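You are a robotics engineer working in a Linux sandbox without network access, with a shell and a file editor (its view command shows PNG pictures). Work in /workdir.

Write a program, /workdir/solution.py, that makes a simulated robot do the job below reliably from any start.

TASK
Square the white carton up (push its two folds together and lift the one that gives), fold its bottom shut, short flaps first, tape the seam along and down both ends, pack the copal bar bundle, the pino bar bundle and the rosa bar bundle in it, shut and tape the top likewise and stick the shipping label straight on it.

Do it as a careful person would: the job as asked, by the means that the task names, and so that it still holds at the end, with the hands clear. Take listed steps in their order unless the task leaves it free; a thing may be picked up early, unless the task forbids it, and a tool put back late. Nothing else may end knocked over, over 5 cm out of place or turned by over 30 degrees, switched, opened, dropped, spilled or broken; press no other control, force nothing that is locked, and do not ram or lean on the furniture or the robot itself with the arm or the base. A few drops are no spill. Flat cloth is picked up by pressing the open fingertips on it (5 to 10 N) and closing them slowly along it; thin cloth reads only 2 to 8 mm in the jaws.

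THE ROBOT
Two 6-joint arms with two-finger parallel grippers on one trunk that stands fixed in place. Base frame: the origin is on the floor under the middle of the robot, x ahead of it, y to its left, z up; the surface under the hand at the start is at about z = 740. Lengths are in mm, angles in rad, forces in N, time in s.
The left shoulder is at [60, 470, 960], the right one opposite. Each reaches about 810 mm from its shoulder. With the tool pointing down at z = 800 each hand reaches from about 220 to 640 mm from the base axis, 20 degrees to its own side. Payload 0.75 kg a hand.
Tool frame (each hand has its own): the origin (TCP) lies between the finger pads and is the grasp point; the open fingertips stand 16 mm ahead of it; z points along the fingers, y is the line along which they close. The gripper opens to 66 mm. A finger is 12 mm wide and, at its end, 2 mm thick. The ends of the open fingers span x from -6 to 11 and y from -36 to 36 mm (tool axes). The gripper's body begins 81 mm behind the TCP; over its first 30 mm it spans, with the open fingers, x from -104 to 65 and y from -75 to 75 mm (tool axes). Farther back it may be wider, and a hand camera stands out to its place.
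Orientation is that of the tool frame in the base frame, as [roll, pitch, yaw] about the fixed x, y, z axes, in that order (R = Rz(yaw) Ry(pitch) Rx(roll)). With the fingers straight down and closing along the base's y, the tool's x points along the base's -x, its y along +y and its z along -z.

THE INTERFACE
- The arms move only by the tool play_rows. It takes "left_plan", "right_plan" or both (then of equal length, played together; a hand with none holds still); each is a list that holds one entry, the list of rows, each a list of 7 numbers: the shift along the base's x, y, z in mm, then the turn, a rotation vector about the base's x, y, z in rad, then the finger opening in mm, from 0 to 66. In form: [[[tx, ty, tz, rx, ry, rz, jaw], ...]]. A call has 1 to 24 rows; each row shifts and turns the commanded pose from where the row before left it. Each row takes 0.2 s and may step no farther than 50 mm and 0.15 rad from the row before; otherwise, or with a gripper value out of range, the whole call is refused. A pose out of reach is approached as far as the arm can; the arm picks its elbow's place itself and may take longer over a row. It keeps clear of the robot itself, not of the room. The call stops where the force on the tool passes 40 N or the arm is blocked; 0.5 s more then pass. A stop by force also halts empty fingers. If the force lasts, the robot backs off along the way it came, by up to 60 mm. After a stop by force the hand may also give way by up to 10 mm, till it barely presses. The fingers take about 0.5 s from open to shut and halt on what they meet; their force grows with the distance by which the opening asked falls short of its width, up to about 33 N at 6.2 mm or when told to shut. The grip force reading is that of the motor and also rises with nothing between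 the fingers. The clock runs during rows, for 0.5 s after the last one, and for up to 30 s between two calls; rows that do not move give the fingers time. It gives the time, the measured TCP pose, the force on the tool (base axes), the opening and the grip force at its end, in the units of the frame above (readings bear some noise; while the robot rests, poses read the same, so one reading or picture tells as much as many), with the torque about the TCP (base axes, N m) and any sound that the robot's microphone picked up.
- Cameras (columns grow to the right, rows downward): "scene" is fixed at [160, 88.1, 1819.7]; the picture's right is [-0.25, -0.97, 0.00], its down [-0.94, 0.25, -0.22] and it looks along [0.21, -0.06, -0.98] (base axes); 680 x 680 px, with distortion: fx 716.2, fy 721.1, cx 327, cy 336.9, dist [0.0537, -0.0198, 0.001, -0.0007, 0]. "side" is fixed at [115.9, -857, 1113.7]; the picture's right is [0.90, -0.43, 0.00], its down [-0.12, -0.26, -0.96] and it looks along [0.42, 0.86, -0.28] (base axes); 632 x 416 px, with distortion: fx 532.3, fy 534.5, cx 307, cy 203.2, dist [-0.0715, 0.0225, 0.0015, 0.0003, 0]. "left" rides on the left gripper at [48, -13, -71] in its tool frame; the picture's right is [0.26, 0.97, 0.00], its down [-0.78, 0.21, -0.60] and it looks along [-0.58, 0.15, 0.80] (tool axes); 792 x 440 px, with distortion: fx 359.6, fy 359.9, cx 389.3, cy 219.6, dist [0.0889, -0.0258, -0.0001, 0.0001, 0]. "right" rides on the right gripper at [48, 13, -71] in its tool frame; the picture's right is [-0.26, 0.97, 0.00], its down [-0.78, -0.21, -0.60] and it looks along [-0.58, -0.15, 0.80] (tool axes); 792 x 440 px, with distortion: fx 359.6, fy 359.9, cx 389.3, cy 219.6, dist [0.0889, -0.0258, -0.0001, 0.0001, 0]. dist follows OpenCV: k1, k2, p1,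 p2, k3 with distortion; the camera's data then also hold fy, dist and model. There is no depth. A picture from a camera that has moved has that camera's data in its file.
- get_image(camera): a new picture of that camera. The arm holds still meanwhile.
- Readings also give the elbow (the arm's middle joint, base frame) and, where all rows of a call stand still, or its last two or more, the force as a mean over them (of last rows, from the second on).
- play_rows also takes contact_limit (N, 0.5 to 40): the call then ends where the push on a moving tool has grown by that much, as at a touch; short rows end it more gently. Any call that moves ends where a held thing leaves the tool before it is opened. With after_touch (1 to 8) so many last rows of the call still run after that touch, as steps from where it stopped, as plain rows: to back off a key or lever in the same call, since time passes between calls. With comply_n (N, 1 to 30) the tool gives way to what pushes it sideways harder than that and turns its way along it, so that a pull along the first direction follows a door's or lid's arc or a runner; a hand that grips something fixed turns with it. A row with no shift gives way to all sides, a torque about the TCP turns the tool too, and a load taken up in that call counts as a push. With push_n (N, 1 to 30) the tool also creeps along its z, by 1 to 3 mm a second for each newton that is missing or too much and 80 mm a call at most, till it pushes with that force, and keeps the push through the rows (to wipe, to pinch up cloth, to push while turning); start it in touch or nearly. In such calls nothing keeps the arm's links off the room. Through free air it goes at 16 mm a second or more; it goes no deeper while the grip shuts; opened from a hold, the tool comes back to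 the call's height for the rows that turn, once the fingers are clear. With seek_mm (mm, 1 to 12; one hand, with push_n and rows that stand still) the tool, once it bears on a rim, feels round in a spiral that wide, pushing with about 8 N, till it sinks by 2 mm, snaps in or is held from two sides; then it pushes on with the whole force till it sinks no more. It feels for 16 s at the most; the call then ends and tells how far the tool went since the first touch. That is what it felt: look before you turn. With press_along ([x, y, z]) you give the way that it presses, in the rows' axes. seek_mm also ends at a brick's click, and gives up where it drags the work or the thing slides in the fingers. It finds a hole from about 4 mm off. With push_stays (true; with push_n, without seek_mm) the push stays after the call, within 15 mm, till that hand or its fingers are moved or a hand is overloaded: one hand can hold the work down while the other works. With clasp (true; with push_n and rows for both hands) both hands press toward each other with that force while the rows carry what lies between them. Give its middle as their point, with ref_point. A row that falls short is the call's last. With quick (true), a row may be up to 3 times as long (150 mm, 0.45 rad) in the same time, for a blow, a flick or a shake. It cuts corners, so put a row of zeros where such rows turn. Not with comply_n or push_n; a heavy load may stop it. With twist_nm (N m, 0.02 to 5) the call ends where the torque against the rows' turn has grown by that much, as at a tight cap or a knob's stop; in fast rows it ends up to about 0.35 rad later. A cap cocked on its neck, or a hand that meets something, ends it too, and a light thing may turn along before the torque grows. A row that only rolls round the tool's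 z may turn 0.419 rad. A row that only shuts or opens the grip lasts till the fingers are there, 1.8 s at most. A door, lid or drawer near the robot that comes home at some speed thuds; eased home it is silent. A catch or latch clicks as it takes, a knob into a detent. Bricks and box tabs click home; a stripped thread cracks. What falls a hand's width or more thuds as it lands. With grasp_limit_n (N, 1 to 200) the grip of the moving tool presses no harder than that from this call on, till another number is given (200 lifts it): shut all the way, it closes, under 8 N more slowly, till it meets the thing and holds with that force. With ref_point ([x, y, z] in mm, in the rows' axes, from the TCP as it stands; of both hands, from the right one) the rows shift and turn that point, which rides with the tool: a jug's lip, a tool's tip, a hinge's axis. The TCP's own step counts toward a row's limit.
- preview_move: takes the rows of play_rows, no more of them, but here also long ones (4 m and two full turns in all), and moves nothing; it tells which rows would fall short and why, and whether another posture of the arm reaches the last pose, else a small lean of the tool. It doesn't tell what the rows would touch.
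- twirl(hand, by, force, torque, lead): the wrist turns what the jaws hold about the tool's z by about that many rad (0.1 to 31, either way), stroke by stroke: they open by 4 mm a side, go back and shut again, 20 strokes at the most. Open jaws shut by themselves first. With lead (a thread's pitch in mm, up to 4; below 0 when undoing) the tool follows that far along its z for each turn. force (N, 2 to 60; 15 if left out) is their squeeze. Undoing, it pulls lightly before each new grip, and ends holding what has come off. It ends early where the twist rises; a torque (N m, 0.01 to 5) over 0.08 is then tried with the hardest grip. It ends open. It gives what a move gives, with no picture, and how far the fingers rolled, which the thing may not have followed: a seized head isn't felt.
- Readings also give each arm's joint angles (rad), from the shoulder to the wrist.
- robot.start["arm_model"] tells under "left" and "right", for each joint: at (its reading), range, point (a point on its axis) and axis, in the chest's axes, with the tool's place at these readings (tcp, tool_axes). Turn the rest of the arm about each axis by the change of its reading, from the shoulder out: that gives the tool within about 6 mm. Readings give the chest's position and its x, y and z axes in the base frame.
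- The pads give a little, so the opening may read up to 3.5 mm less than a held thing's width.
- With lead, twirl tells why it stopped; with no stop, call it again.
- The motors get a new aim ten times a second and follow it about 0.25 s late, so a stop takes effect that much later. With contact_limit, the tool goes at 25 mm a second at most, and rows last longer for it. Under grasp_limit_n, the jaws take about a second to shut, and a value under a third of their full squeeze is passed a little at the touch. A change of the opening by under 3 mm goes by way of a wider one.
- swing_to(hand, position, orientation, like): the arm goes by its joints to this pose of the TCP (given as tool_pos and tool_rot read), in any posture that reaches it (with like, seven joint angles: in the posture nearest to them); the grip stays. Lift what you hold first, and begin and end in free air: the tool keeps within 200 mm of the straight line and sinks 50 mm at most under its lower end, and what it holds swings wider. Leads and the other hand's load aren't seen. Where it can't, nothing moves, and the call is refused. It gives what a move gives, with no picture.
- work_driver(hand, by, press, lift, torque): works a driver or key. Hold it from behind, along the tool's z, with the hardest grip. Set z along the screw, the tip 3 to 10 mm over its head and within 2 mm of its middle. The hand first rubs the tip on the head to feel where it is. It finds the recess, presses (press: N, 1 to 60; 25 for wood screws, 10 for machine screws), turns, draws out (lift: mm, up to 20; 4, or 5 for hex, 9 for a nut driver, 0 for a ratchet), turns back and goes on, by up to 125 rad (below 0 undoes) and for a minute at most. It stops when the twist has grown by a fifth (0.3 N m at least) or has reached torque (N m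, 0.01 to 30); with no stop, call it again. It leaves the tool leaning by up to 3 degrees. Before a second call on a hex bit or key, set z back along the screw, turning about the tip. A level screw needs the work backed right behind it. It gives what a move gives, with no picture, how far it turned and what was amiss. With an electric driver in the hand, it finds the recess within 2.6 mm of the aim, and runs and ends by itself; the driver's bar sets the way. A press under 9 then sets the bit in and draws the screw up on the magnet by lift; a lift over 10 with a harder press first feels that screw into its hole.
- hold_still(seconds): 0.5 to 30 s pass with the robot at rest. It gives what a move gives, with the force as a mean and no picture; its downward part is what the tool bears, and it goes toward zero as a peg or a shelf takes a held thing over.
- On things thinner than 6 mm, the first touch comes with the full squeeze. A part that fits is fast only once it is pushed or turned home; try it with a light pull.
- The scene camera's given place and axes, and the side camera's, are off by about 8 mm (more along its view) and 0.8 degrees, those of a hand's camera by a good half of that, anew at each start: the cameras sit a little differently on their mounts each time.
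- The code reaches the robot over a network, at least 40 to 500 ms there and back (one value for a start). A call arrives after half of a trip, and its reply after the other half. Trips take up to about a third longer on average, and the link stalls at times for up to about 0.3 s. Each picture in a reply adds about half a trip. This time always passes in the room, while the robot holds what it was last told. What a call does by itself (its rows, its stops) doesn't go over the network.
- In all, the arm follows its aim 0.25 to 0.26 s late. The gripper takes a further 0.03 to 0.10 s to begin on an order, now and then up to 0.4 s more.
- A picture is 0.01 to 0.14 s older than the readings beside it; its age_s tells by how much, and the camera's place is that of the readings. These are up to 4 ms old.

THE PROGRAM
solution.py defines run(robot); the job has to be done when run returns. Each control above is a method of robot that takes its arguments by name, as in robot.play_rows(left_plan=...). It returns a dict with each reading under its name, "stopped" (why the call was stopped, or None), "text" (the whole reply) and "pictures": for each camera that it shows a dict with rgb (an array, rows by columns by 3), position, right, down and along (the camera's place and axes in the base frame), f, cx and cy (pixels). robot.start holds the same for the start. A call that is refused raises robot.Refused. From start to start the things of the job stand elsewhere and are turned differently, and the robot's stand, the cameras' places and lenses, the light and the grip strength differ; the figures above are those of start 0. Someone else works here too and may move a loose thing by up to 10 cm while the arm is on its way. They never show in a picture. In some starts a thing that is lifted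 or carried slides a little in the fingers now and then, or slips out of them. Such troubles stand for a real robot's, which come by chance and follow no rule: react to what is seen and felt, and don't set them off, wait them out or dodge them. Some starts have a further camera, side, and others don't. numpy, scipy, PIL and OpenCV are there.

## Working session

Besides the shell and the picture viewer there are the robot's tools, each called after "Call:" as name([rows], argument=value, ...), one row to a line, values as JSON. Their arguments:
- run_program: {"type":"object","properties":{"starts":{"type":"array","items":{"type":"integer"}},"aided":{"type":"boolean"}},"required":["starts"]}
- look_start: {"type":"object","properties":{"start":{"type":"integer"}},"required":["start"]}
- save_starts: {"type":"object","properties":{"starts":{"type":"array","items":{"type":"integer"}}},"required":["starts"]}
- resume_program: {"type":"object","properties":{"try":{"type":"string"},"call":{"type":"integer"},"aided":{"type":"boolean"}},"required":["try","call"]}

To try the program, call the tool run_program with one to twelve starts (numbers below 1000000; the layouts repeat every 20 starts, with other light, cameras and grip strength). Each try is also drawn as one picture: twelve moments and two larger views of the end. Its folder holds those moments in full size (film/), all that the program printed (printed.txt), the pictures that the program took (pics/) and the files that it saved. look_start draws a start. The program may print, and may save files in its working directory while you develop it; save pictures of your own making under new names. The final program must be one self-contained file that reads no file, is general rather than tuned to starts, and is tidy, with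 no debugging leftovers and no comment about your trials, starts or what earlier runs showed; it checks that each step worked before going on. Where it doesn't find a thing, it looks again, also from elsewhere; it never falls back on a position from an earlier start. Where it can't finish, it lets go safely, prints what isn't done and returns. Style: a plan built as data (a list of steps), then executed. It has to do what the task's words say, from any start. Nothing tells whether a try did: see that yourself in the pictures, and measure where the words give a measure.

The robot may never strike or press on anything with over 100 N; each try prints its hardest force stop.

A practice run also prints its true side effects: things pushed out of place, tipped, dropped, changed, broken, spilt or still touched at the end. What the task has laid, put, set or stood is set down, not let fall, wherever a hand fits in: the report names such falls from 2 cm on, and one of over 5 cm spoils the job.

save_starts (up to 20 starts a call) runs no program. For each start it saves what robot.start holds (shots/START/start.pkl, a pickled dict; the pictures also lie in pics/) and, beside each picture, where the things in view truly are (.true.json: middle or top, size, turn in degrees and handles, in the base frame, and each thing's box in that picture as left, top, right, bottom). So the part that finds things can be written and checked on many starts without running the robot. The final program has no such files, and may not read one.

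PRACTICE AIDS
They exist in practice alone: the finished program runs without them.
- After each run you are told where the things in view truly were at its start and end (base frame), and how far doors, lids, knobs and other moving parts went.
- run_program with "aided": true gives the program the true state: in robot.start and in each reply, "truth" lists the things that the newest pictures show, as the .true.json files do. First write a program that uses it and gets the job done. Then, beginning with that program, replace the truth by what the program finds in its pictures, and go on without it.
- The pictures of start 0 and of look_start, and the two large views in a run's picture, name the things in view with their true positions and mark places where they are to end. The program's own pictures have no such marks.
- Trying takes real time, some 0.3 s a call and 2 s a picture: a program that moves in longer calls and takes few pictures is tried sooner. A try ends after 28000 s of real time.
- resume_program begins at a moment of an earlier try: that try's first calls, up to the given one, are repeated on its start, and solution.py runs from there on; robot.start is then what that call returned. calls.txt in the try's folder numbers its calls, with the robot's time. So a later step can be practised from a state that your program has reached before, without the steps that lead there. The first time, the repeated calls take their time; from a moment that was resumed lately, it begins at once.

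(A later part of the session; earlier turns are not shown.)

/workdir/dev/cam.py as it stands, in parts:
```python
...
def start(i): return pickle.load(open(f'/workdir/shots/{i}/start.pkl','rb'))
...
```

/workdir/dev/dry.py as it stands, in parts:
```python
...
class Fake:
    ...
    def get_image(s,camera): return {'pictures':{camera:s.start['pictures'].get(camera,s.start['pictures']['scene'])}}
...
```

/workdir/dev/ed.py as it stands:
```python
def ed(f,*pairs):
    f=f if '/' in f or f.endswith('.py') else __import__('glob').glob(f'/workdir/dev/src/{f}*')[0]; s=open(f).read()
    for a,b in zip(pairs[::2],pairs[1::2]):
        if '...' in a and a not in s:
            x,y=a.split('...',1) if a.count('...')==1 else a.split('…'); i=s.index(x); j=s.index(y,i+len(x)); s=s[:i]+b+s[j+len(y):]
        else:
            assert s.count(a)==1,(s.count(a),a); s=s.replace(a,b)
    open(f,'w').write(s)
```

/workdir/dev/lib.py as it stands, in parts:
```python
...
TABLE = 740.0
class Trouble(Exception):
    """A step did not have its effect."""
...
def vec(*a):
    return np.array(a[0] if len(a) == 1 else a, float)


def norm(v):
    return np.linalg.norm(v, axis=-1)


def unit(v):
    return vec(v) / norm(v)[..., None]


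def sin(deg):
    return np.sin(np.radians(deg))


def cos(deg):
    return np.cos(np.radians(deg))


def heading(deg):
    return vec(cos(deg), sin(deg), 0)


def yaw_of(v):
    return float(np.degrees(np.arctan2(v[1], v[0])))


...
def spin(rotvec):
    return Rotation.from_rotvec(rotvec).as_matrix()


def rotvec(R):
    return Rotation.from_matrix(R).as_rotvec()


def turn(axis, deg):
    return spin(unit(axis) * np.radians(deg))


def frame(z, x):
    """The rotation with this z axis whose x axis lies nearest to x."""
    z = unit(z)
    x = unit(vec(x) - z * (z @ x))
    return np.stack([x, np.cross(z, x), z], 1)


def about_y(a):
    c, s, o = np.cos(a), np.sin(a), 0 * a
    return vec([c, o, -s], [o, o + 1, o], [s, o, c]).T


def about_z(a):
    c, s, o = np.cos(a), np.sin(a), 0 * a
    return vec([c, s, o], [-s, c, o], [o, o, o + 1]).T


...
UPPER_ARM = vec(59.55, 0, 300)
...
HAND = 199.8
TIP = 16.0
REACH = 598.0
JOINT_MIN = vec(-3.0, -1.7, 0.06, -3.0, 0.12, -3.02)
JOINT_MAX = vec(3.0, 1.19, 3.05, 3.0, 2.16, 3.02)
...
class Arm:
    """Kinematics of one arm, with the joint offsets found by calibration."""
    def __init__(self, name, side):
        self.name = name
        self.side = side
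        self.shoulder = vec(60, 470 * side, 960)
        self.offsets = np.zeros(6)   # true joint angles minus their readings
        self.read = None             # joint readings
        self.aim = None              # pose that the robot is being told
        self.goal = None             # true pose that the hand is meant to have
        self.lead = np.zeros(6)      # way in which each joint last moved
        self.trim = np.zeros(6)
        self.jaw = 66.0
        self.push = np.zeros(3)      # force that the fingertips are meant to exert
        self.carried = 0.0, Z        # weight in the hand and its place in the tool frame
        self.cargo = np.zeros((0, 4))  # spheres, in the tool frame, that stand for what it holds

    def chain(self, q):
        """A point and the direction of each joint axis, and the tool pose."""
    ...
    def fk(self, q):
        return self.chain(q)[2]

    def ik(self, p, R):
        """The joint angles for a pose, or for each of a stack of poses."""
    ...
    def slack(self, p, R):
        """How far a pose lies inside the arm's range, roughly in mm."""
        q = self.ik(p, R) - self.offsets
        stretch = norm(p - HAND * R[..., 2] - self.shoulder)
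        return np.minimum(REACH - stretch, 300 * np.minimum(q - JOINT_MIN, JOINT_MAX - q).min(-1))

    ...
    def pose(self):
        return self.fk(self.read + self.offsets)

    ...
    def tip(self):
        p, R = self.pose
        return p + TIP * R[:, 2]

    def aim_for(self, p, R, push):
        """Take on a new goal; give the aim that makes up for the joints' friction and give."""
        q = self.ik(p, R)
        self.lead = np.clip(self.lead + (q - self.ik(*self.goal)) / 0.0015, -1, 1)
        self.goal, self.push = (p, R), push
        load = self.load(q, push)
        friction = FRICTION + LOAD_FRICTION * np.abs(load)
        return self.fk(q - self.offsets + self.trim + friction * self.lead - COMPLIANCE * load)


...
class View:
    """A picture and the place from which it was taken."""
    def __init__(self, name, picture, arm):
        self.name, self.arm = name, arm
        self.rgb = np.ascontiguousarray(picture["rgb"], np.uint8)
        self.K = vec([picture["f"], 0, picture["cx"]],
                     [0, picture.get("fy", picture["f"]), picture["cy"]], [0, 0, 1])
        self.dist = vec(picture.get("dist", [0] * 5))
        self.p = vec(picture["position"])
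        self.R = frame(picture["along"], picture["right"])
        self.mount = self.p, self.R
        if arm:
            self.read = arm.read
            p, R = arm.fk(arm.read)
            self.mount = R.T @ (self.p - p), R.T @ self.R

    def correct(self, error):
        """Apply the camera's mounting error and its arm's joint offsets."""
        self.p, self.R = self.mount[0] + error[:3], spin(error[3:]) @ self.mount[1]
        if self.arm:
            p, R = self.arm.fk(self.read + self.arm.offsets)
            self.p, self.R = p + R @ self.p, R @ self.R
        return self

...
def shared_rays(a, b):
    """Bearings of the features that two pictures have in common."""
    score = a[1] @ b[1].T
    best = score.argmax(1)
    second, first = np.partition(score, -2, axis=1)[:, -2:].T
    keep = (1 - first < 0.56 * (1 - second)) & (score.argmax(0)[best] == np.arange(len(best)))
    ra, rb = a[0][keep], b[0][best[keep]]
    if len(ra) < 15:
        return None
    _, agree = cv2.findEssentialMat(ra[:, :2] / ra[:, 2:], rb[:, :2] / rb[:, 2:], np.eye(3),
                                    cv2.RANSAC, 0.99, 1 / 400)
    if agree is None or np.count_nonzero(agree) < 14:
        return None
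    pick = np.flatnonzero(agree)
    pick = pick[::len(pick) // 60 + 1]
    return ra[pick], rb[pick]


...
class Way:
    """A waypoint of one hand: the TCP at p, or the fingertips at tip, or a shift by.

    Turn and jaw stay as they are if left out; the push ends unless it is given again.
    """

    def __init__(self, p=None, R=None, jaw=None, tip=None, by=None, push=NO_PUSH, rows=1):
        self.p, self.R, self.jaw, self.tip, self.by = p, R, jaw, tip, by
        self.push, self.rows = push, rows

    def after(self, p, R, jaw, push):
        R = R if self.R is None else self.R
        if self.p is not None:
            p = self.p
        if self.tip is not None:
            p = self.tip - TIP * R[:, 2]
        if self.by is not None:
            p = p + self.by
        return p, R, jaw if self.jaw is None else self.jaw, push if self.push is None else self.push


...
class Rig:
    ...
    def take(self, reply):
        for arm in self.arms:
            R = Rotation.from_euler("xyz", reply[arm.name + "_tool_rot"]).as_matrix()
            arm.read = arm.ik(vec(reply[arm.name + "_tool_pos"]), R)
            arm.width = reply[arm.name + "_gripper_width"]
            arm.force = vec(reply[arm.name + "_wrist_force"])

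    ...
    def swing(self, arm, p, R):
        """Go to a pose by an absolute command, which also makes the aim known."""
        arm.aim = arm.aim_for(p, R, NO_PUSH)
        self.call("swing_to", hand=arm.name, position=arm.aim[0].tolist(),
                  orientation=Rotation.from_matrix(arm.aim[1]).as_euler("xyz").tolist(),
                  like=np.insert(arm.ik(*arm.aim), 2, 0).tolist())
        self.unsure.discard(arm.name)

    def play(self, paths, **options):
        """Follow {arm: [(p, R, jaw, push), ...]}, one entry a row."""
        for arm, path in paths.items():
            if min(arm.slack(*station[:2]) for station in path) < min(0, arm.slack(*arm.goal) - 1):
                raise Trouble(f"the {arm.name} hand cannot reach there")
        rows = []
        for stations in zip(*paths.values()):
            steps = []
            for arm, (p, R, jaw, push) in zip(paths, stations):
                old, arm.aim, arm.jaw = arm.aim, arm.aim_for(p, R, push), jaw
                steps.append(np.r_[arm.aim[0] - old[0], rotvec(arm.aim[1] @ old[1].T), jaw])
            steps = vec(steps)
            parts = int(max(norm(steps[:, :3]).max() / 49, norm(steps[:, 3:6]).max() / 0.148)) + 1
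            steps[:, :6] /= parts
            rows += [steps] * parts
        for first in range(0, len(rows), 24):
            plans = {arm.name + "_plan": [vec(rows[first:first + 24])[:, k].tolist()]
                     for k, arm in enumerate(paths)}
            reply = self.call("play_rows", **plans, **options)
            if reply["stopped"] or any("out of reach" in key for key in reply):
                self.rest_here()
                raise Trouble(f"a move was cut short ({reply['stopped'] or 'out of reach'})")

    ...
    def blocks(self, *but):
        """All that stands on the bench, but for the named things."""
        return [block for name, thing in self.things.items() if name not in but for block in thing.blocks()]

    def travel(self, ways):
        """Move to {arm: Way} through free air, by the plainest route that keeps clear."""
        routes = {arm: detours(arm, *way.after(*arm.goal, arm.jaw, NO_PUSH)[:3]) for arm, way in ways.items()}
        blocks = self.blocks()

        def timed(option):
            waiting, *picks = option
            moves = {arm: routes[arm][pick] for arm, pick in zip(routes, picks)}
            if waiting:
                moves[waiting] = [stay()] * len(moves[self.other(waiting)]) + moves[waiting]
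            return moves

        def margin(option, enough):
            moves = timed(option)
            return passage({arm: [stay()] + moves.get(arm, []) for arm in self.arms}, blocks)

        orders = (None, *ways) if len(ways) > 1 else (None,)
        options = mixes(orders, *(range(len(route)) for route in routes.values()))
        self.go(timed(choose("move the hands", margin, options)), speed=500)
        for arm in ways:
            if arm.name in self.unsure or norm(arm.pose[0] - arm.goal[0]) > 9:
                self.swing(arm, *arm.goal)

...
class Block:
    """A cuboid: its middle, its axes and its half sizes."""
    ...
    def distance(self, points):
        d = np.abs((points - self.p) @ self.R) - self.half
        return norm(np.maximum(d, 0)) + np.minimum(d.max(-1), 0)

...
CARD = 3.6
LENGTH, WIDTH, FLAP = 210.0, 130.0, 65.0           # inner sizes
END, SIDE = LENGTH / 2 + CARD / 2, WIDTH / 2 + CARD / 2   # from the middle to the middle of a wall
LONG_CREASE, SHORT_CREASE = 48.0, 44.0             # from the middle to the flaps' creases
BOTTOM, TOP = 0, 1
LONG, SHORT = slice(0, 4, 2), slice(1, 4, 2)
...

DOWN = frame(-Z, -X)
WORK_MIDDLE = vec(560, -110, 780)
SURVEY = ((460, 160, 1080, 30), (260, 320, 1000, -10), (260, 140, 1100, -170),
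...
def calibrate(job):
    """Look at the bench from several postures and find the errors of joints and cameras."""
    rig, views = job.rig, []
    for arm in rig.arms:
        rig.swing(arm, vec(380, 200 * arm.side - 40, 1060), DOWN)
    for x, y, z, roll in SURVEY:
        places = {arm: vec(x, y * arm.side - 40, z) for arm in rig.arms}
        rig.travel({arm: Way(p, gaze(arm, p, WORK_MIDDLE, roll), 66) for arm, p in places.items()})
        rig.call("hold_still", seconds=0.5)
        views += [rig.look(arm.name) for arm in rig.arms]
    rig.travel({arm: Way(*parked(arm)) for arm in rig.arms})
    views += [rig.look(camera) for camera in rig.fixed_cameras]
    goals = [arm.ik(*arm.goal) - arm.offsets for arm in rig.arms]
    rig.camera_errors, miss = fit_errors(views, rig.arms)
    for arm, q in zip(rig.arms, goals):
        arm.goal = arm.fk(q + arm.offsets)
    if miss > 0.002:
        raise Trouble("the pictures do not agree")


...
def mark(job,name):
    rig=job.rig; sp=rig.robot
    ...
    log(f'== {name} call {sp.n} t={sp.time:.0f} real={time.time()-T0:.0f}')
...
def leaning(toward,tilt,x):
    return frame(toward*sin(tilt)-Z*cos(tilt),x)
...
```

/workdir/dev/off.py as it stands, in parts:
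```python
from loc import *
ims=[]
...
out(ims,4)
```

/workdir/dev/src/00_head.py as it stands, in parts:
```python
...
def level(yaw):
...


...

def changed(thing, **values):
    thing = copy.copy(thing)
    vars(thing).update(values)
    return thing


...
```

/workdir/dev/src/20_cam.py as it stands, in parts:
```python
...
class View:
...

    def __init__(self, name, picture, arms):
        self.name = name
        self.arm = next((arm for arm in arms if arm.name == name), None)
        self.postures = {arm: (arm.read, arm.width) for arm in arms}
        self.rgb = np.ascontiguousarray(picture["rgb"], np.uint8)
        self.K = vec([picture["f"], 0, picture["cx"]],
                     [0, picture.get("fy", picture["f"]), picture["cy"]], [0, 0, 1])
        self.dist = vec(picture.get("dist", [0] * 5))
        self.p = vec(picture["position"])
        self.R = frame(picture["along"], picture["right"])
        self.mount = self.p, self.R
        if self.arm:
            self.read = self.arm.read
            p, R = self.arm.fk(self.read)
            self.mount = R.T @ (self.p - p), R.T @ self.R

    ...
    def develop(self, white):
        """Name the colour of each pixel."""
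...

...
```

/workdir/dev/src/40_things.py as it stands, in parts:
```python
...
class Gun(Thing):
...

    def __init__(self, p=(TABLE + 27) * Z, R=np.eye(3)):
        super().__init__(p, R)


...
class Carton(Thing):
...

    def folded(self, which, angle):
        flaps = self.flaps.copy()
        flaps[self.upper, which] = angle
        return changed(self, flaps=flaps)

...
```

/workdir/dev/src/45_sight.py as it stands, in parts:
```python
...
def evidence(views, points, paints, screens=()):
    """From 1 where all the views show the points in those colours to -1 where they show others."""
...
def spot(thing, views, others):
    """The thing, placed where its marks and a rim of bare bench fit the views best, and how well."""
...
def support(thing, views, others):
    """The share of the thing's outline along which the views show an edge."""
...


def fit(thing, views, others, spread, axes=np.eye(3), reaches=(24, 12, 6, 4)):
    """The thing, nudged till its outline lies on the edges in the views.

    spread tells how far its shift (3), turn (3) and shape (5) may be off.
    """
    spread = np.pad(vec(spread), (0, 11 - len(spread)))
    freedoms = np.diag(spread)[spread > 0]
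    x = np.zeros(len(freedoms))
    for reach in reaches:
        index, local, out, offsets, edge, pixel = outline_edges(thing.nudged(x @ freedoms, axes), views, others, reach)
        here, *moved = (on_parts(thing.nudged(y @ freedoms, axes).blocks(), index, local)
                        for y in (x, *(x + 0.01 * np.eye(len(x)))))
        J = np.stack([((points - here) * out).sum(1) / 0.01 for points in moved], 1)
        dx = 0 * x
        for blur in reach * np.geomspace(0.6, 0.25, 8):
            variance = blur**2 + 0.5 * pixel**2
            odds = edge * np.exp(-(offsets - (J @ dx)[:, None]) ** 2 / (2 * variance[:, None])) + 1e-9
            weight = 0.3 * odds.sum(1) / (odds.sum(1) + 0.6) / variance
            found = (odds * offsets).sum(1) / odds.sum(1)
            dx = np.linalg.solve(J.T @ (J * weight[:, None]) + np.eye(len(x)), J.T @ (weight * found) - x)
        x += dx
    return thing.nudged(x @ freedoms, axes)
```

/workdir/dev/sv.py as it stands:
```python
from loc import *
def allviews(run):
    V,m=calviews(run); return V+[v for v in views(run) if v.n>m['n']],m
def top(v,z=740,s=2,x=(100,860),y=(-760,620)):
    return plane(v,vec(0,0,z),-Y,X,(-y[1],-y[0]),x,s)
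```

```bash
cd /workdir/dev; cp -r src old/src_v2; mv aid.py lib.py loc.py off.py res.py sv.py vw.py t2.py old/ 2>/dev/null
cat > src/30_rig.py <<'E'
# ---------------------------------------------------------------- the robot

NO_PUSH = np.zeros(3)


class Way:
    """A waypoint of one hand: the TCP at p, or the fingertips at tip, or a shift by.

    Turn and jaw stay as they are if left out; the push ends unless it is given again.
    The hand goes there in a straight line, or with hop by any route through free air.
    leaves is a thing that the hand acts on, as it is meant to be by then.
    """

    def __init__(self, p=None, R=None, jaw=None, tip=None, by=None, push=NO_PUSH,
                 rows=1, speed=150, hop=False, leaves=None):
        self.p, self.R, self.jaw, self.tip, self.by, self.push = p, R, jaw, tip, by, push
        self.rows, self.speed, self.hop, self.leaves = rows, speed, hop, leaves

    def after(self, p, R, jaw, push=NO_PUSH):
        R = R if self.R is None else self.R
        if self.p is not None:
            p = self.p
        if self.tip is not None:
            p = self.tip - TIP * R[:, 2]
        if self.by is not None:
            p = p + self.by
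        return p, R, jaw if self.jaw is None else self.jaw, push if self.push is None else self.push


def stay(rows=1, jaw=None, leaves=None):
    return Way(jaw=jaw, push=None, rows=rows, speed=np.inf, leaves=leaves)


class Rig:
    """The robot, moved and read in true coordinates, and what it knows of the bench."""

    def __init__(self, robot):
        self.robot = robot
        self.left, self.right = self.arms = Arm("left", 1), Arm("right", -1)
        self.fixed_cameras = [c for c in ("scene", "side") if c in robot.start["pictures"]]
        self.camera_errors, self.whites = {}, {}
        self.origin = np.zeros(3)   # where the origin of the robot's readings lies
        self.things = {}
        self.bare = None            # which cells of BENCH_GRID were bare bench at first
        self.take(robot.start)
        self.rest_here()

    @property
    def carton(self):
        return self.things["carton"]

    def other(self, arm):
        return self.right if arm is self.left else self.left

    def note(self, thing):
        self.things[thing.name] = thing
        return thing

    def supposing(self, thing):
        return changed(self, things={**self.things, thing.name: thing})

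    def blocks(self, *but):
        """All that stands on the bench, but for the named things."""
        return [block for name, thing in self.things.items() if name not in but for block in thing.blocks()]

    def shift_origin(self, shift):
        self.origin = self.origin + shift
        for arm in self.arms:
            arm.shoulder = arm.shoulder + shift
            arm.aim, arm.goal = ((p + shift, R) for p, R in (arm.aim, arm.goal))

    def take(self, reply):
        for arm in self.arms:
            R = Rotation.from_euler("xyz", reply[arm.name + "_tool_rot"]).as_matrix()
            arm.read = arm.ik(self.origin + reply[arm.name + "_tool_pos"], R)
            arm.width = reply[arm.name + "_gripper_width"]
            arm.force = vec(reply[arm.name + "_wrist_force"])

    def rest_here(self):
        self.unsure = {arm.name for arm in self.arms}
        for arm in self.arms:
            arm.aim, arm.goal, arm.push = arm.fk(arm.read), arm.pose, NO_PUSH

    def call(self, control, **arguments):
        try:
            reply = getattr(self.robot, control)(**arguments)
        except self.robot.Refused as refusal:
            self.rest_here()
            raise Trouble(f"a move was refused ({refusal})") from refusal
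        self.take(reply)
        if reply.get("stopped") or any("out of reach" in key for key in reply):
            self.rest_here()
            raise Trouble(f"a move was cut short ({reply['stopped'] or 'out of reach'})")

    def look(self, camera):
        picture = self.robot.get_image(camera=camera)["pictures"][camera]
        view = View(camera, picture, self.arms, self.origin).correct(self.camera_errors.get(camera, np.zeros(6)))
        return view.develop(self.whites[camera]) if self.whites else view

    def glance(self, *arms):
        """New pictures from the fixed cameras and from these hands."""
        self.call("hold_still", seconds=0.5)
        return [self.look(camera) for camera in (*self.fixed_cameras, *(arm.name for arm in arms))]

    def swing(self, arm, p, R):
        """Go to a pose by an absolute command, which also makes the aim known."""
        arm.aim = arm.aim_for(p, R, NO_PUSH)
        self.call("swing_to", hand=arm.name, position=(arm.aim[0] - self.origin).tolist(),
                  orientation=Rotation.from_matrix(arm.aim[1]).as_euler("xyz").tolist(),
                  like=np.insert(arm.ik(*arm.aim), 2, 0).tolist())
        self.unsure.discard(arm.name)

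    def play(self, paths, **options):
        """Follow {arm: [(p, R, jaw, push), ...]}, one entry a row."""
        for arm, path in paths.items():
            if min(arm.slack(*station[:2]) for station in path) < min(-4, arm.slack(*arm.goal) - 1):
                raise Trouble(f"the {arm.name} hand cannot reach there")
        rows = []
        for stations in zip(*paths.values()):
            steps = []
            for arm, (p, R, jaw, push) in zip(paths, stations):
                old, arm.aim, arm.jaw = arm.aim, arm.aim_for(p, R, push), jaw
                steps.append(np.r_[arm.aim[0] - old[0], rotvec(arm.aim[1] @ old[1].T), jaw])
            steps = vec(steps)
            parts = int(max(norm(steps[:, :3]).max() / 49, norm(steps[:, 3:6]).max() / 0.148)) + 1
            steps[:, :6] /= parts
            rows += [steps] * parts
        for first in range(0, len(rows), 24):
            plans = {arm.name + "_plan": [vec(rows[first:first + 24])[:, k].tolist()]
                     for k, arm in enumerate(paths)}
            self.call("play_rows", **plans, **options)

    def follow(self, legs, **options):
        """Move through [{arm: Way}, ...] in straight lines."""
        paths = {arm: [(*arm.goal, arm.jaw, arm.push)] for arm in legs[0]}
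        for leg in legs:
            ends = [(paths[arm][-1], way.after(*paths[arm][-1])) for arm, way in leg.items()]
            count = max(max(way.rows, int(np.ceil(stride(a, b) / (0.2 * way.speed) - 1e-6)))
                        for way, (a, b) in zip(leg.values(), ends))
            for path, (a, b) in zip(paths.values(), ends):
                path += [(a[0] + t * (b[0] - a[0]), spin(t * rotvec(b[1] @ a[1].T)) @ a[1],
                          b[2], a[3] + t * (b[3] - a[3])) for t in np.arange(1, count + 1) / count]
        self.play({arm: path[1:] for arm, path in paths.items()}, **options)

    def travel(self, leg):
        """Move to {arm: Way} through free air, by the plainest route that keeps clear."""
        routes, cargo = {}, {}
        for arm, way in leg.items():
            p, R, jaw, _ = way.after(*arm.goal, arm.jaw)
            routes[arm] = detours(arm, p, R, jaw, 250 if way.leaves else 500)
            if way.leaves:
                cargo[arm] = (way.leaves.points(30) - p) @ R
        blocks = self.blocks(*(way.leaves.name for way in leg.values() if way.leaves))

        def timed(waiting, *picks):
            moves = {arm: routes[arm][pick] for arm, pick in zip(routes, picks)}
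            if waiting:
                moves[waiting] = [stay()] * len(moves[self.other(waiting)]) + moves[waiting]
            return moves

        def margin(option, _):
            moves = timed(*option)
            return passage({arm: [stay()] + moves.get(arm, []) for arm in self.arms}, blocks, cargo)

        orders = (None, *leg) if len(leg) > 1 else (None,)
        options = mixes(orders, *(range(len(route)) for route in routes.values()))
        self.go(timed(*choose("move the hands", margin, options)))
        for arm in leg:
            if arm.name in self.unsure or norm(arm.pose[0] - arm.goal[0]) > 9:
                self.swing(arm, *arm.goal)

    def go(self, *phases, **options):
        """Move through phases of the form {arm: [Way, ...]}, the hands in step."""
        for phase in phases:
            legs = [dict(zip(phase, ways)) for ways in itertools.zip_longest(*phase.values(), fillvalue=stay())]
            for hops, some in itertools.groupby(legs, lambda leg: any(way.hop for way in leg.values())):
                some = list(some)
                if hops:
                    for leg in some:
                        self.travel({arm: way for arm, way in leg.items() if way.hop})
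                else:
                    self.follow(some, **options)
                self.things.update({way.leaves.name: way.leaves for leg in some for way in leg.values() if way.leaves})

    def park(self, *arms):
        arms = [arm for arm in arms if norm(arm.goal[0] - parked(arm)[0]) > 20]
        self.go({arm: [Way(*parked(arm), hop=True)] for arm in arms})

    def feel_down(self, arms):
        """Lower the hands bit by bit till they rest on the bench; give their tips' heights over it."""
        heights = {}
        for _ in range(7):
            self.go({arm: [Way(by=-1.5 * Z)] for arm in arms if arm not in heights})
            for arm in arms:
                lag = arm.pose[0][2] - arm.goal[0][2]
                if arm.force[2] + 2 * lag > 12 and arm.force[2] > 4:
                    heights.setdefault(arm, arm.tip[2] - TABLE)
        return [heights.get(arm, 0) for arm in arms]


E
cat > src/35_room.py <<'E'
# ---------------------------------------------------------------- room to move

DOWN = frame(-Z, -X)
BENCH = Block((500, 0, TABLE - 100), (900, 1500, 100))
STAND = Block((-115, 0, 733), (300, 700, 100))
FINGER_BALLS = vec((2, 0, 9, 6), (3, 4, -8, 8), (6, 8, -28, 11), (9, 11, -50, 14), (10, 14, -72, 17))
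HAND_BALLS = vec(*((0, y, -96, 15) for y in (-60, -35, 35, 60)),
                 *((x, y, -96, 15) for x in (-20, 20) for y in (-25, 0, 25)),
                 (48, 13, -83, 17), (48, -13, -83, 17), (-52, 0, -118, 22), (-84, 0, -108, 24),
                 (0, 0, -130, 32), (0, 0, -165, 28), (0, 0, -200, 32))
FOREARM_BALLS = 7
AMPLE = 10   # mm of room beyond which no better variant is sought


def parked(arm):
    return vec(320, 500 * arm.side, 1060), DOWN


def poses(arm, route, count=0):
    """Positions, rotations and jaws along a list of ways, kept up for at least count entries."""
    states = [(*arm.goal, arm.jaw, NO_PUSH)]
    for way in route + [stay()] * (count - len(route)):
        states.append(way.after(*states[-1]))
    return [vec(column) for column in zip(*states[1:])][:3]


def balls(arm, p, R, jaw, cargo=None):
    """Spheres (x, y, z, radius) for the forearm, hand, fingers and cargo in each of the poses."""
    finger = FINGER_BALLS + np.outer(jaw, [0, 0.5, 0, 0])[:, None]
    parts = [np.tile(HAND_BALLS, (len(p), 1, 1)), finger, finger * [1, -1, 1, 1]]
    if cargo is not None:
        parts.append(np.tile(np.insert(cargo, 3, 5, axis=1), (len(p), 1, 1)))
    hand = np.concatenate(parts, 1)
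    hand[..., :3] = p[:, None] + hand[..., :3] @ R.transpose(0, 2, 1)
    q = arm.ik(p, R)
    elbow = arm.shoulder + about_z(-arm.side * q[:, 0]) @ about_y(q[:, 1]) @ UPPER_ARM
    fore = np.linspace(elbow, p - HAND * R[..., 2], FOREARM_BALLS, endpoint=False, axis=1)
    return np.concatenate([np.insert(fore, 3, 30, axis=2), hand], 1)


def whole_arm(arm, read, jaw):
    """Spheres that cover all of an arm at those readings, with no gaps between them."""
    joints, _, (p, R) = arm.chain(read + arm.offsets)
    body = balls(arm, p[None], R[None], [jaw])[0]
    fingers = [np.linspace([*(p + R @ (2, side * (jaw / 2 + 1), 11)), 6.5],
                           [*(p + R @ (0, side * (jaw / 2 + 20), -70)), 24], 16) for side in (1, -1)]
    limbs = [np.linspace([*a, 45], [*b, 45], 9) for a, b in zip((joints[0] - 130 * Z, *joints[1:3]), joints[1:4])]
    return np.concatenate([body[FOREARM_BALLS:FOREARM_BALLS + len(HAND_BALLS)], *fingers, *limbs])


def clearance(thing, blocks):
    """The gap between a thing and the nearest of the blocks, if that is less than 60 mm."""
    points = thing.points()
    size = norm(points - thing.p).max() + 60
    return min([60] + [block.distance(points).min() for block in blocks if block.distance(thing.p) < size])


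def margins(ways, blocks=(), touched=(), cargo=None):
    """Yield the margins, in mm, by which {arm: [Way, ...]} stay in reach and clear of things.

    Fingers and cargo, but no other part, may meet the bench and the blocks that are touched.
    """
    count, bodies = max(map(len, ways.values())), []
    for arm, route in ways.items():
        p, R, jaw = poses(arm, route, count)
        yield arm.slack(p, R)
        q = arm.ik(p, R)
        leaps = np.abs(np.diff(q, axis=0, prepend=q[:1]))
        leaps[[i for i, way in enumerate(route) if way.hop]] = 0
        yield 60 * (1.6 - leaps)
        bodies.append(balls(arm, p, R, jaw, (cargo or {}).get(arm)))
    for body in bodies:
        bare = body[:, :FOREARM_BALLS + len(HAND_BALLS)]
        for some, part in ((STAND, *blocks), body), ((BENCH, *touched), bare):
            for block in some:
                yield block.distance(part[..., :3]) - part[..., 3]
    for a, b in itertools.combinations(bodies, 2):
        yield norm(a[:, :, None, :3] - b[:, None, :, :3]) - a[:, :, None, 3] - b[:, None, :, 3] - 6


def passage(ways, blocks, cargo):
    """The least margin of a move, where a tight place at its very start or end is no fault."""
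    steps = np.max([norm(np.diff(poses(arm, route, max(map(len, ways.values())))[0], axis=0))
                    for arm, route in ways.items()], 0)
    gone = np.r_[0, np.cumsum(steps + 5)]
    near_start, near_end = np.clip(1.5 - gone / 60, 0, 1), np.clip(1.5 - (gone[-1] - gone) / 60, 0, 1)
    least = np.inf
    for margin in margins(ways, blocks, cargo=cargo):
        m = margin.reshape(len(gone), -1).min(1)
        excuse = np.maximum(np.maximum(near_start, m == m[0]) * max(12 - m[0], 0),
                            np.maximum(near_end, m == m[-1]) * max(12 - m[-1], 0))
        least = min(least, (m + excuse).min())
    return least


def within_reach(arm, p, R):
    """The pose, or one near it that the arm can take."""
    stretch = p - HAND * R[:, 2] - arm.shoulder
    q = arm.ik(p - unit(stretch) * max(norm(stretch) - REACH + 14, 0), R) - arm.offsets
    return arm.fk(np.clip(q, JOINT_MIN + 0.045, JOINT_MAX - 0.045) + arm.offsets)


def detours(arm, p, R, jaw, speed):
    """Routes of a free hand to a pose, turning its joints evenly, the plainest first."""
    def lifted(p, R, up, back=0):
        return within_reach(arm, p + Z * up + unit((parked(arm)[0] - p) * [1, 1, 0] + 1e-3) * back, R)

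    def through(*vias):
        route, stops = [], (arm.goal, *vias, (p, R))
        for a, b in zip(stops, stops[1:]):
            qa, qb = arm.ik(*a), arm.ik(*b)
            count = int(norm((qb - qa) * [1.3, 1.3, 1, 0.8, 1, 0.8]) / 0.13) + 1
            for t in np.arange(1, count + 1) / count:
                here = arm.fk(qa + t * (qb - qa))
                sag = a[0][2] + t * (b[0][2] - a[0][2]) - here[0][2]
                route.append(Way(*(lifted(*here, sag) if sag > 2 else here), jaw, speed=speed))
        return route

    here = arm.goal
    return [through(), through(lifted(*here, 70), lifted(p, R, 50)),
            through(lifted(*here, 160), lifted(p, R, 130)),
            through(lifted(*here, 50), lifted(*here, 110, 130), lifted(p, R, 110, 130), lifted(p, R, 50)),
            through(lifted(*here, 90), lifted(*here, 150, 90), parked(arm), lifted(p, R, 150, 90), lifted(p, R, 70))]


def best(margin, options, enough=-np.inf):
    """The first of the options with ample room, or else the one with the most, and that room.

    margin(option, enough) may cut its work short once it knows that it gives less than enough.
    """
    found, most = None, -np.inf
    for option in options:
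        room = margin(option, max(most, enough))
        if room > most:
            found, most = option, room
        if most >= AMPLE:
            break
    return found, most


def least(rooms, enough):
    found = np.inf
    for room in rooms:
        found = min(found, np.min(room))
        if found <= enough:
            break
    return found


def choose(what, margin, options):
    option, room = best(margin, options)
    if room < -3:
        raise Trouble(f"there is no room to {what}")
    return option


def mixes(*choices):
    """All combinations of the choices, those of early entries first."""
    picks = sorted(itertools.product(*(range(len(c)) for c in choices)), key=sum)
    return [tuple(c[i] for c, i in zip(choices, pick)) for pick in picks]


class Motion:
    """One thing to do with the hands, in variants.

    Put before a function that yields its phases, whose last arguments are picked from the choices.
    """

    def __init__(self, purpose, *choices, touches=()):
        self.purpose, self.options, self.touches = purpose, mixes(*choices), touches

    def __call__(self, phases):
        self.phases = phases
        return self

    def rooms(self, rig, *arguments):
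        ways = {}
        for phase in self.phases(rig, *arguments):
            done = max(map(len, ways.values()), default=0)
            for arm, route in phase.items():
                before = ways.get(arm, route[:1] * done)
                ways[arm] = before + [stay()] * (done - len(before)) + route
        states = dict.fromkeys(way.leaves for route in ways.values() for way in route if way.leaves)
        moved = {thing.name for thing in states}
        blocks = rig.blocks(*moved, *self.touches)
        yield from margins(ways, blocks, [b for name in self.touches for b in rig.things[name].firm_blocks()])
        for name in moved:
            excuse = max(AMPLE - clearance(rig.things[name], blocks + [STAND]), 0)
            yield from (clearance(thing, blocks + [STAND]) + excuse for thing in states if thing.name == name)

    def margin(self, rig, *arguments):
        return lambda option, enough: least(self.rooms(rig, *arguments, *option), enough)

    def room(self, rig, *arguments, enough=-np.inf):
        return best(self.margin(rig, *arguments), self.options, enough)[1]

    def variant(self, rig, *arguments):
        return choose(self.purpose, self.margin(rig, *arguments), self.options)

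    def plan(self, rig, *arguments):
        return list(self.phases(rig, *arguments, *self.variant(rig, *arguments)))


E
python3 - <<'E'
from ed import ed
ed('00','''def changed(''','''def stride(a, b):
    """How far two poses lie apart, with a turn counted by the way that the wrist goes."""
    return max(norm(b[0] - a[0]), 220 * norm(rotvec(b[1] @ a[1].T)))


def changed(''','''    return Rotation.from_rotvec(rotvec).as_matrix()
''','''    return cv2.Rodrigues(vec(rotvec))[0]
''')
ed('10','''        self.cargo = np.zeros((0, 4))  # spheres, in the tool frame, that stand for what it holds
''','','''        self.trim = np.zeros(6)
''','',' + self.trim','','''    def aim_for(''','''    def toward(self, point):
        """The level direction from the shoulder to a point."""
        return heading(yaw_of(point - self.shoulder))

    def aim_for(''')
ed('20','picture, arms):','picture, arms, origin):','self.p = vec(picture["position"])','self.p = origin + picture["position"]')
ed('40','''class Thing:...class Label(Thing):''','''@functools.lru_cache(64)
def grid_of(parts, step):
    return np.concatenate([part.points(step) for part in parts])


class Thing:
    """Something made of parts. Marks are level patches of colour by which it is first spotted."""

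    parts = marks = ()
    yaws = range(-180, 180, 5)
    spread = 10, 10, 1.5, 0, 0, 4   # how far it may be shifted and turned from where it is expected

    def __init__(self, name, p=TABLE * Z, R=np.eye(3)):
        self.name, self.p, self.R = name, p, R

    def blocks(self):
        return [part.moved(self.p, self.R) for part in self.parts]

    def firm_blocks(self):
        return self.blocks()

    def points(self, step=20):
        return self.p + grid_of(self.parts, step) @ self.R.T

    @property
    def yaw(self):
        return yaw_of(self.R[:, 0])

    @property
    def foot(self):
        return vec(*self.p[:2], TABLE)

    @property
    def place(self):
        return vec(*self.foot[:2], self.yaw)

    def placed(self, x, y, yaw):
        R = level(yaw - self.yaw)
        return changed(self, p=vec(x, y, TABLE) + R @ (self.p - self.foot), R=R @ self.R)

    def shifted(self, shift):
        return changed(self, p=self.p + shift)

    def sliding(self, place):
        """Its states on a straight way to a place."""
        return [self.placed(*step) for step in np.linspace(self.place, place, 6)[1:]]

    def nudged(self, x, axes):
        return changed(self, p=self.p + axes @ x[:3], R=spin(axes @ np.radians(x[3:6])) @ self.R)

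    def grip(self, tip, R):
        """A place of the fingertips and a turn of the tool, in the thing's own axes."""
        return (tip - self.p) @ self.R, self.R.T @ R

    def gripped(self, grip, off=NO_PUSH, **way):
        """The way at which a hand has that grip on it, or is off it by a shift."""
        return Way(tip=self.p + self.R @ grip[0] + off, R=self.R @ grip[1], **way)

    def brought(self, grip, **way):
        """The way at which a hand with that grip has brought it here."""
        return self.gripped(grip, leaves=self, **way)

    def held(self, arm, grip):
        """The thing as the hand now holds it."""
        R = arm.pose[1] @ grip[1].T
        return changed(self, p=arm.tip - R @ grip[0], R=R)


class Bundle(Thing):
    yaws = range(-90, 90, 4)
    parts = Block((0, 0, 12.5), (86.5, 17, 12), PALE + " copal"),

    @property
    def marks(self):
        return Block((0, 0, 20), (83, 13, 0), PALE + " copal"), Block((0, 0, 20), (20, 13, 0), self.name)


class Label(Thing):''',
'''    def __init__(self, p=(TABLE + 27) * Z, R=np.eye(3)):
        super().__init__(p, R)
''','''    def __init__(self, name):
        super().__init__(name, (TABLE + 27) * Z)
        self.home = None                                    # its place at first
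        self.hold = vec(40, 0, -26), leaning(X, 51, Z)      # the grip in which it hangs
''',
'''class Carton(Thing):...        return walls + flaps[BOTTOM] + flaps[TOP]
''','''@functools.lru_cache(64)
def carton_parts(opened, folds):
    """The four walls, the four bottom flaps and the four top flaps."""
    reach = WIDTH * vec(cos(opened), 0, sin(opened))
    left, right = vec(-LENGTH, 0, -WIDTH) / 2, vec(LENGTH, 0, -WIDTH) / 2
    corners = left, right, right + reach, left + reach, left
    walls, flaps = [], ([], [])
    for i, (a, b) in enumerate(zip(corners, corners[1:])):
        half, along = norm(b - a) / 2, unit(b - a)
        inward, crease = vec(-along[2], 0, along[0]), (LONG_CREASE, SHORT_CREASE)[i % 2]
        middle = (a + b - inward * CARD) / 2
        walls.append(Block(middle, (half, crease, CARD / 2), PALE, vec(along, Y, inward).T))
        for end, out in enumerate((-Y, Y)):
            c, s = cos(folds[4 * end + i]), sin(folds[4 * end + i])
            axes = vec(along, out * c + inward * s, inward * c - out * s)
            flaps[end].append(Block(middle + out * crease + axes[1] * FLAP / 2,
                                    (half - 3, FLAP / 2, CARD / 2), PALE, axes.T))
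    return *walls, *flaps[BOTTOM], *flaps[TOP]


class Carton(Thing):
    """Its x runs along it, y from bottom to top, z from the front wall to the back wall."""

    yaws = range(-150, -9, 3)

    def __init__(self, name):
        super().__init__(name, (TABLE + WIDTH / 2 + CARD) * Z)   # p is the middle that it has when square
        self.opened = 2.0                                        # angle between the front wall and the end walls
        self.flaps = np.zeros((2, 4))                            # folded inward, by end and wall

    @property
    def parts(self):
        return carton_parts(self.opened, tuple(self.flaps.flat))

    def firm_blocks(self):
        return self.folded(LONG, -150).blocks()
''',
'''    def folded(self''','''    def wall(self, outward):
        """The number of the wall that faces that way."""
        return int(np.argmax(vec(-Z, X, Z, -X) @ (outward @ self.R)))

    def fold(self, outward):
        """How far the upper flap of that wall is folded in."""
        return self.flaps[self.upper, self.wall(outward)]

    def on_flap(self, outward, angle, radius):
        """A point on the upper flap of that wall, were it folded so far, and the normal of its outer face."""
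        out, crease = ((SIDE, LONG_CREASE), (END, SHORT_CREASE))[self.wall(outward) % 2]
        hinge = self.foot + outward * out + Z * (self.rim - LONG_CREASE + crease)
        return hinge + radius * (Z * cos(angle) - outward * sin(angle)), outward * cos(angle) + Z * sin(angle)

    def rolled(self, x, y, swivel, roll, lift=0):
        """Rolled about its long axis and turned about the upright, with its lowest edge lift over the bench."""
        carton = changed(self, p=vec(x, y, 0), R=level(swivel) @ turn(self.axes[1], roll) @ self.R)
        return carton.shifted(Z * (TABLE + lift - carton.points(1000)[:, 2].min()))

    def folded(self''')
ed('45','''def spot(thing, views, others):...    return thing.placed(*place), score
''','''def sightings(thing, views, others, within):
    """Yield the thing, placed where its marks and a rim of bare bench fit the views best, then next best."""
    marks = thing.marks
    cells = int(max(norm(mark.p[:2]) + norm(mark.half) for mark in marks) / CELL) + 6
    near = np.abs(BENCH_GRID - thing.foot) < within + cells * CELL
    grid = BENCH_GRID[near[:, 0, 0]][:, near[0, :, 1]]
    taken = np.any([block.distance(grid) < 12 for block in others], 0)
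    maps = [np.where(taken, -float(paints != "bench"), evidence(views, grid + Z * height, paints, others))
            for height, paints in [(mark.p[2], mark.paints) for mark in marks] + [(0, "bench")]]
    patch = np.stack(np.mgrid[-cells:cells + 1, -cells:cells + 1, :1], -1)[:, :, 0] * CELL
    scores = []
    for yaw in thing.yaws:
        gaps = [mark.distance(patch @ level(yaw) + Z * mark.p[2]) for mark in marks]
        shapes = [gap < 1 for gap in gaps] + [np.abs(np.min(gaps, 0) - 14) < 6]
        *inside, rim = (cv2.filter2D(m, -1, shape / shape.sum(), borderType=cv2.BORDER_CONSTANT)
                        for m, shape in zip(maps, shapes))
        scores.append(0.65 * np.mean(inside, 0) + 0.35 * rim)
    scores = vec(scores)
    for _ in range(3):
        k, i, j = np.unravel_index(scores.argmax(), scores.shape)
        yield thing.placed(*grid[i, j, :2], thing.yaws[k])
        scores[:, norm(grid - grid[i, j]) < 0.6 * cells * CELL] = -1
''','''    return thing.nudged(x @ freedoms, axes)

''','''    return thing.nudged(x @ freedoms, axes)


def recognise(guesses, views, others):
    """The guess that fits the views best, fitted; None if none does."""
    found, most = None, 0.5
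    for guess in guesses:
        thing = fit(guess, views, others, guess.spread)
        share = support(thing, views, others)
        if share > most:
            found, most = thing, share + 0.03
        if share > 0.8:
            break
    return found


@Motion("look at the bench", (210, 270, 150, 340, 430, 550), (1070, 1020), (0, -40, 40, -90))
def viewing(rig, arm, target, swivel, distance, height, roll):
    p = vec(*(target - level(swivel * arm.side) @ arm.toward(target) * distance)[:2], height)
    yield {arm: [Way(p, gaze(arm, p, target, roll), 66, hop=True)]}


def gaze(arm, p, target, roll):
    """The tool rotation at p that shows the target in the hand's camera, beside the fingers."""
    R = frame(target - p, -Z) @ turn(Z, roll * arm.side)
    return R @ frame(vec(-0.35, 0.09 * arm.side, 0.93), X).T


def overview(rig, target, swivel=0):
    """Pictures of a place from both hands, which go to see it, and from the fixed cameras."""
    rig.go({arm: viewing.plan(rig, arm, target, swivel)[0][arm] for arm in rig.arms})
    return rig.glance(*rig.arms)


def locate(rig, name, views=()):
    """Find the named thing in these views, or else in new ones from here and there; give the views."""
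    thing, others = rig.things[name], rig.blocks(name)
    for swivel, within in ((None, 120), (0, 160), (-30, 2000), (25, 2000))[not views:]:
        views = views if swivel is None else [*views[:0 if swivel == 0 else None], *overview(rig, thing.p, swivel)]
        found = recognise(itertools.chain([thing], sightings(thing, views, others, within)), views, others)
        if found:
            rig.note(found)
            return views
    raise Trouble(f"the {name} is not to be seen")

''')
ed('50','''DOWN = frame(-Z, -X)
''','','''def gaze(arm...def calibrate(job):''','def calibrate(rig):')
E
cat src/50_start.py
```

```text
# ---------------------------------------------------------------- steps

WORK_MIDDLE = vec(560, -110, 780)
SURVEY = ((460, 160, 1080, 30), (260, 320, 1000, -10), (260, 140, 1100, -170),
          (340, 240, 1020, -100), (450, 300, 950, -120), (280, 480, 960, -40))


def calibrate(rig):
    """Look at the bench from several postures and find the errors of joints and cameras."""
    rig, views = job.rig, []
    for arm in rig.arms:
        rig.swing(arm, vec(380, 200 * arm.side - 40, 1060), DOWN)
    for x, y, z, roll in SURVEY:
        places = {arm: vec(x, y * arm.side - 40, z) for arm in rig.arms}
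        rig.travel({arm: Way(p, gaze(arm, p, WORK_MIDDLE, roll), 66) for arm, p in places.items()})
        rig.call("hold_still", seconds=0.5)
        views += [rig.look(arm.name) for arm in rig.arms]
    rig.travel({arm: Way(*parked(arm)) for arm in rig.arms})
    views += [rig.look(camera) for camera in rig.fixed_cameras]
    goals = [arm.ik(*arm.goal) - arm.offsets for arm in rig.arms]
    rig.camera_errors, miss = fit_errors(views, rig.arms)
    for arm, q in zip(rig.arms, goals):
        arm.goal = arm.fk(q + arm.offsets)
    if miss > 0.002:
        raise Trouble("the pictures do not agree")
```

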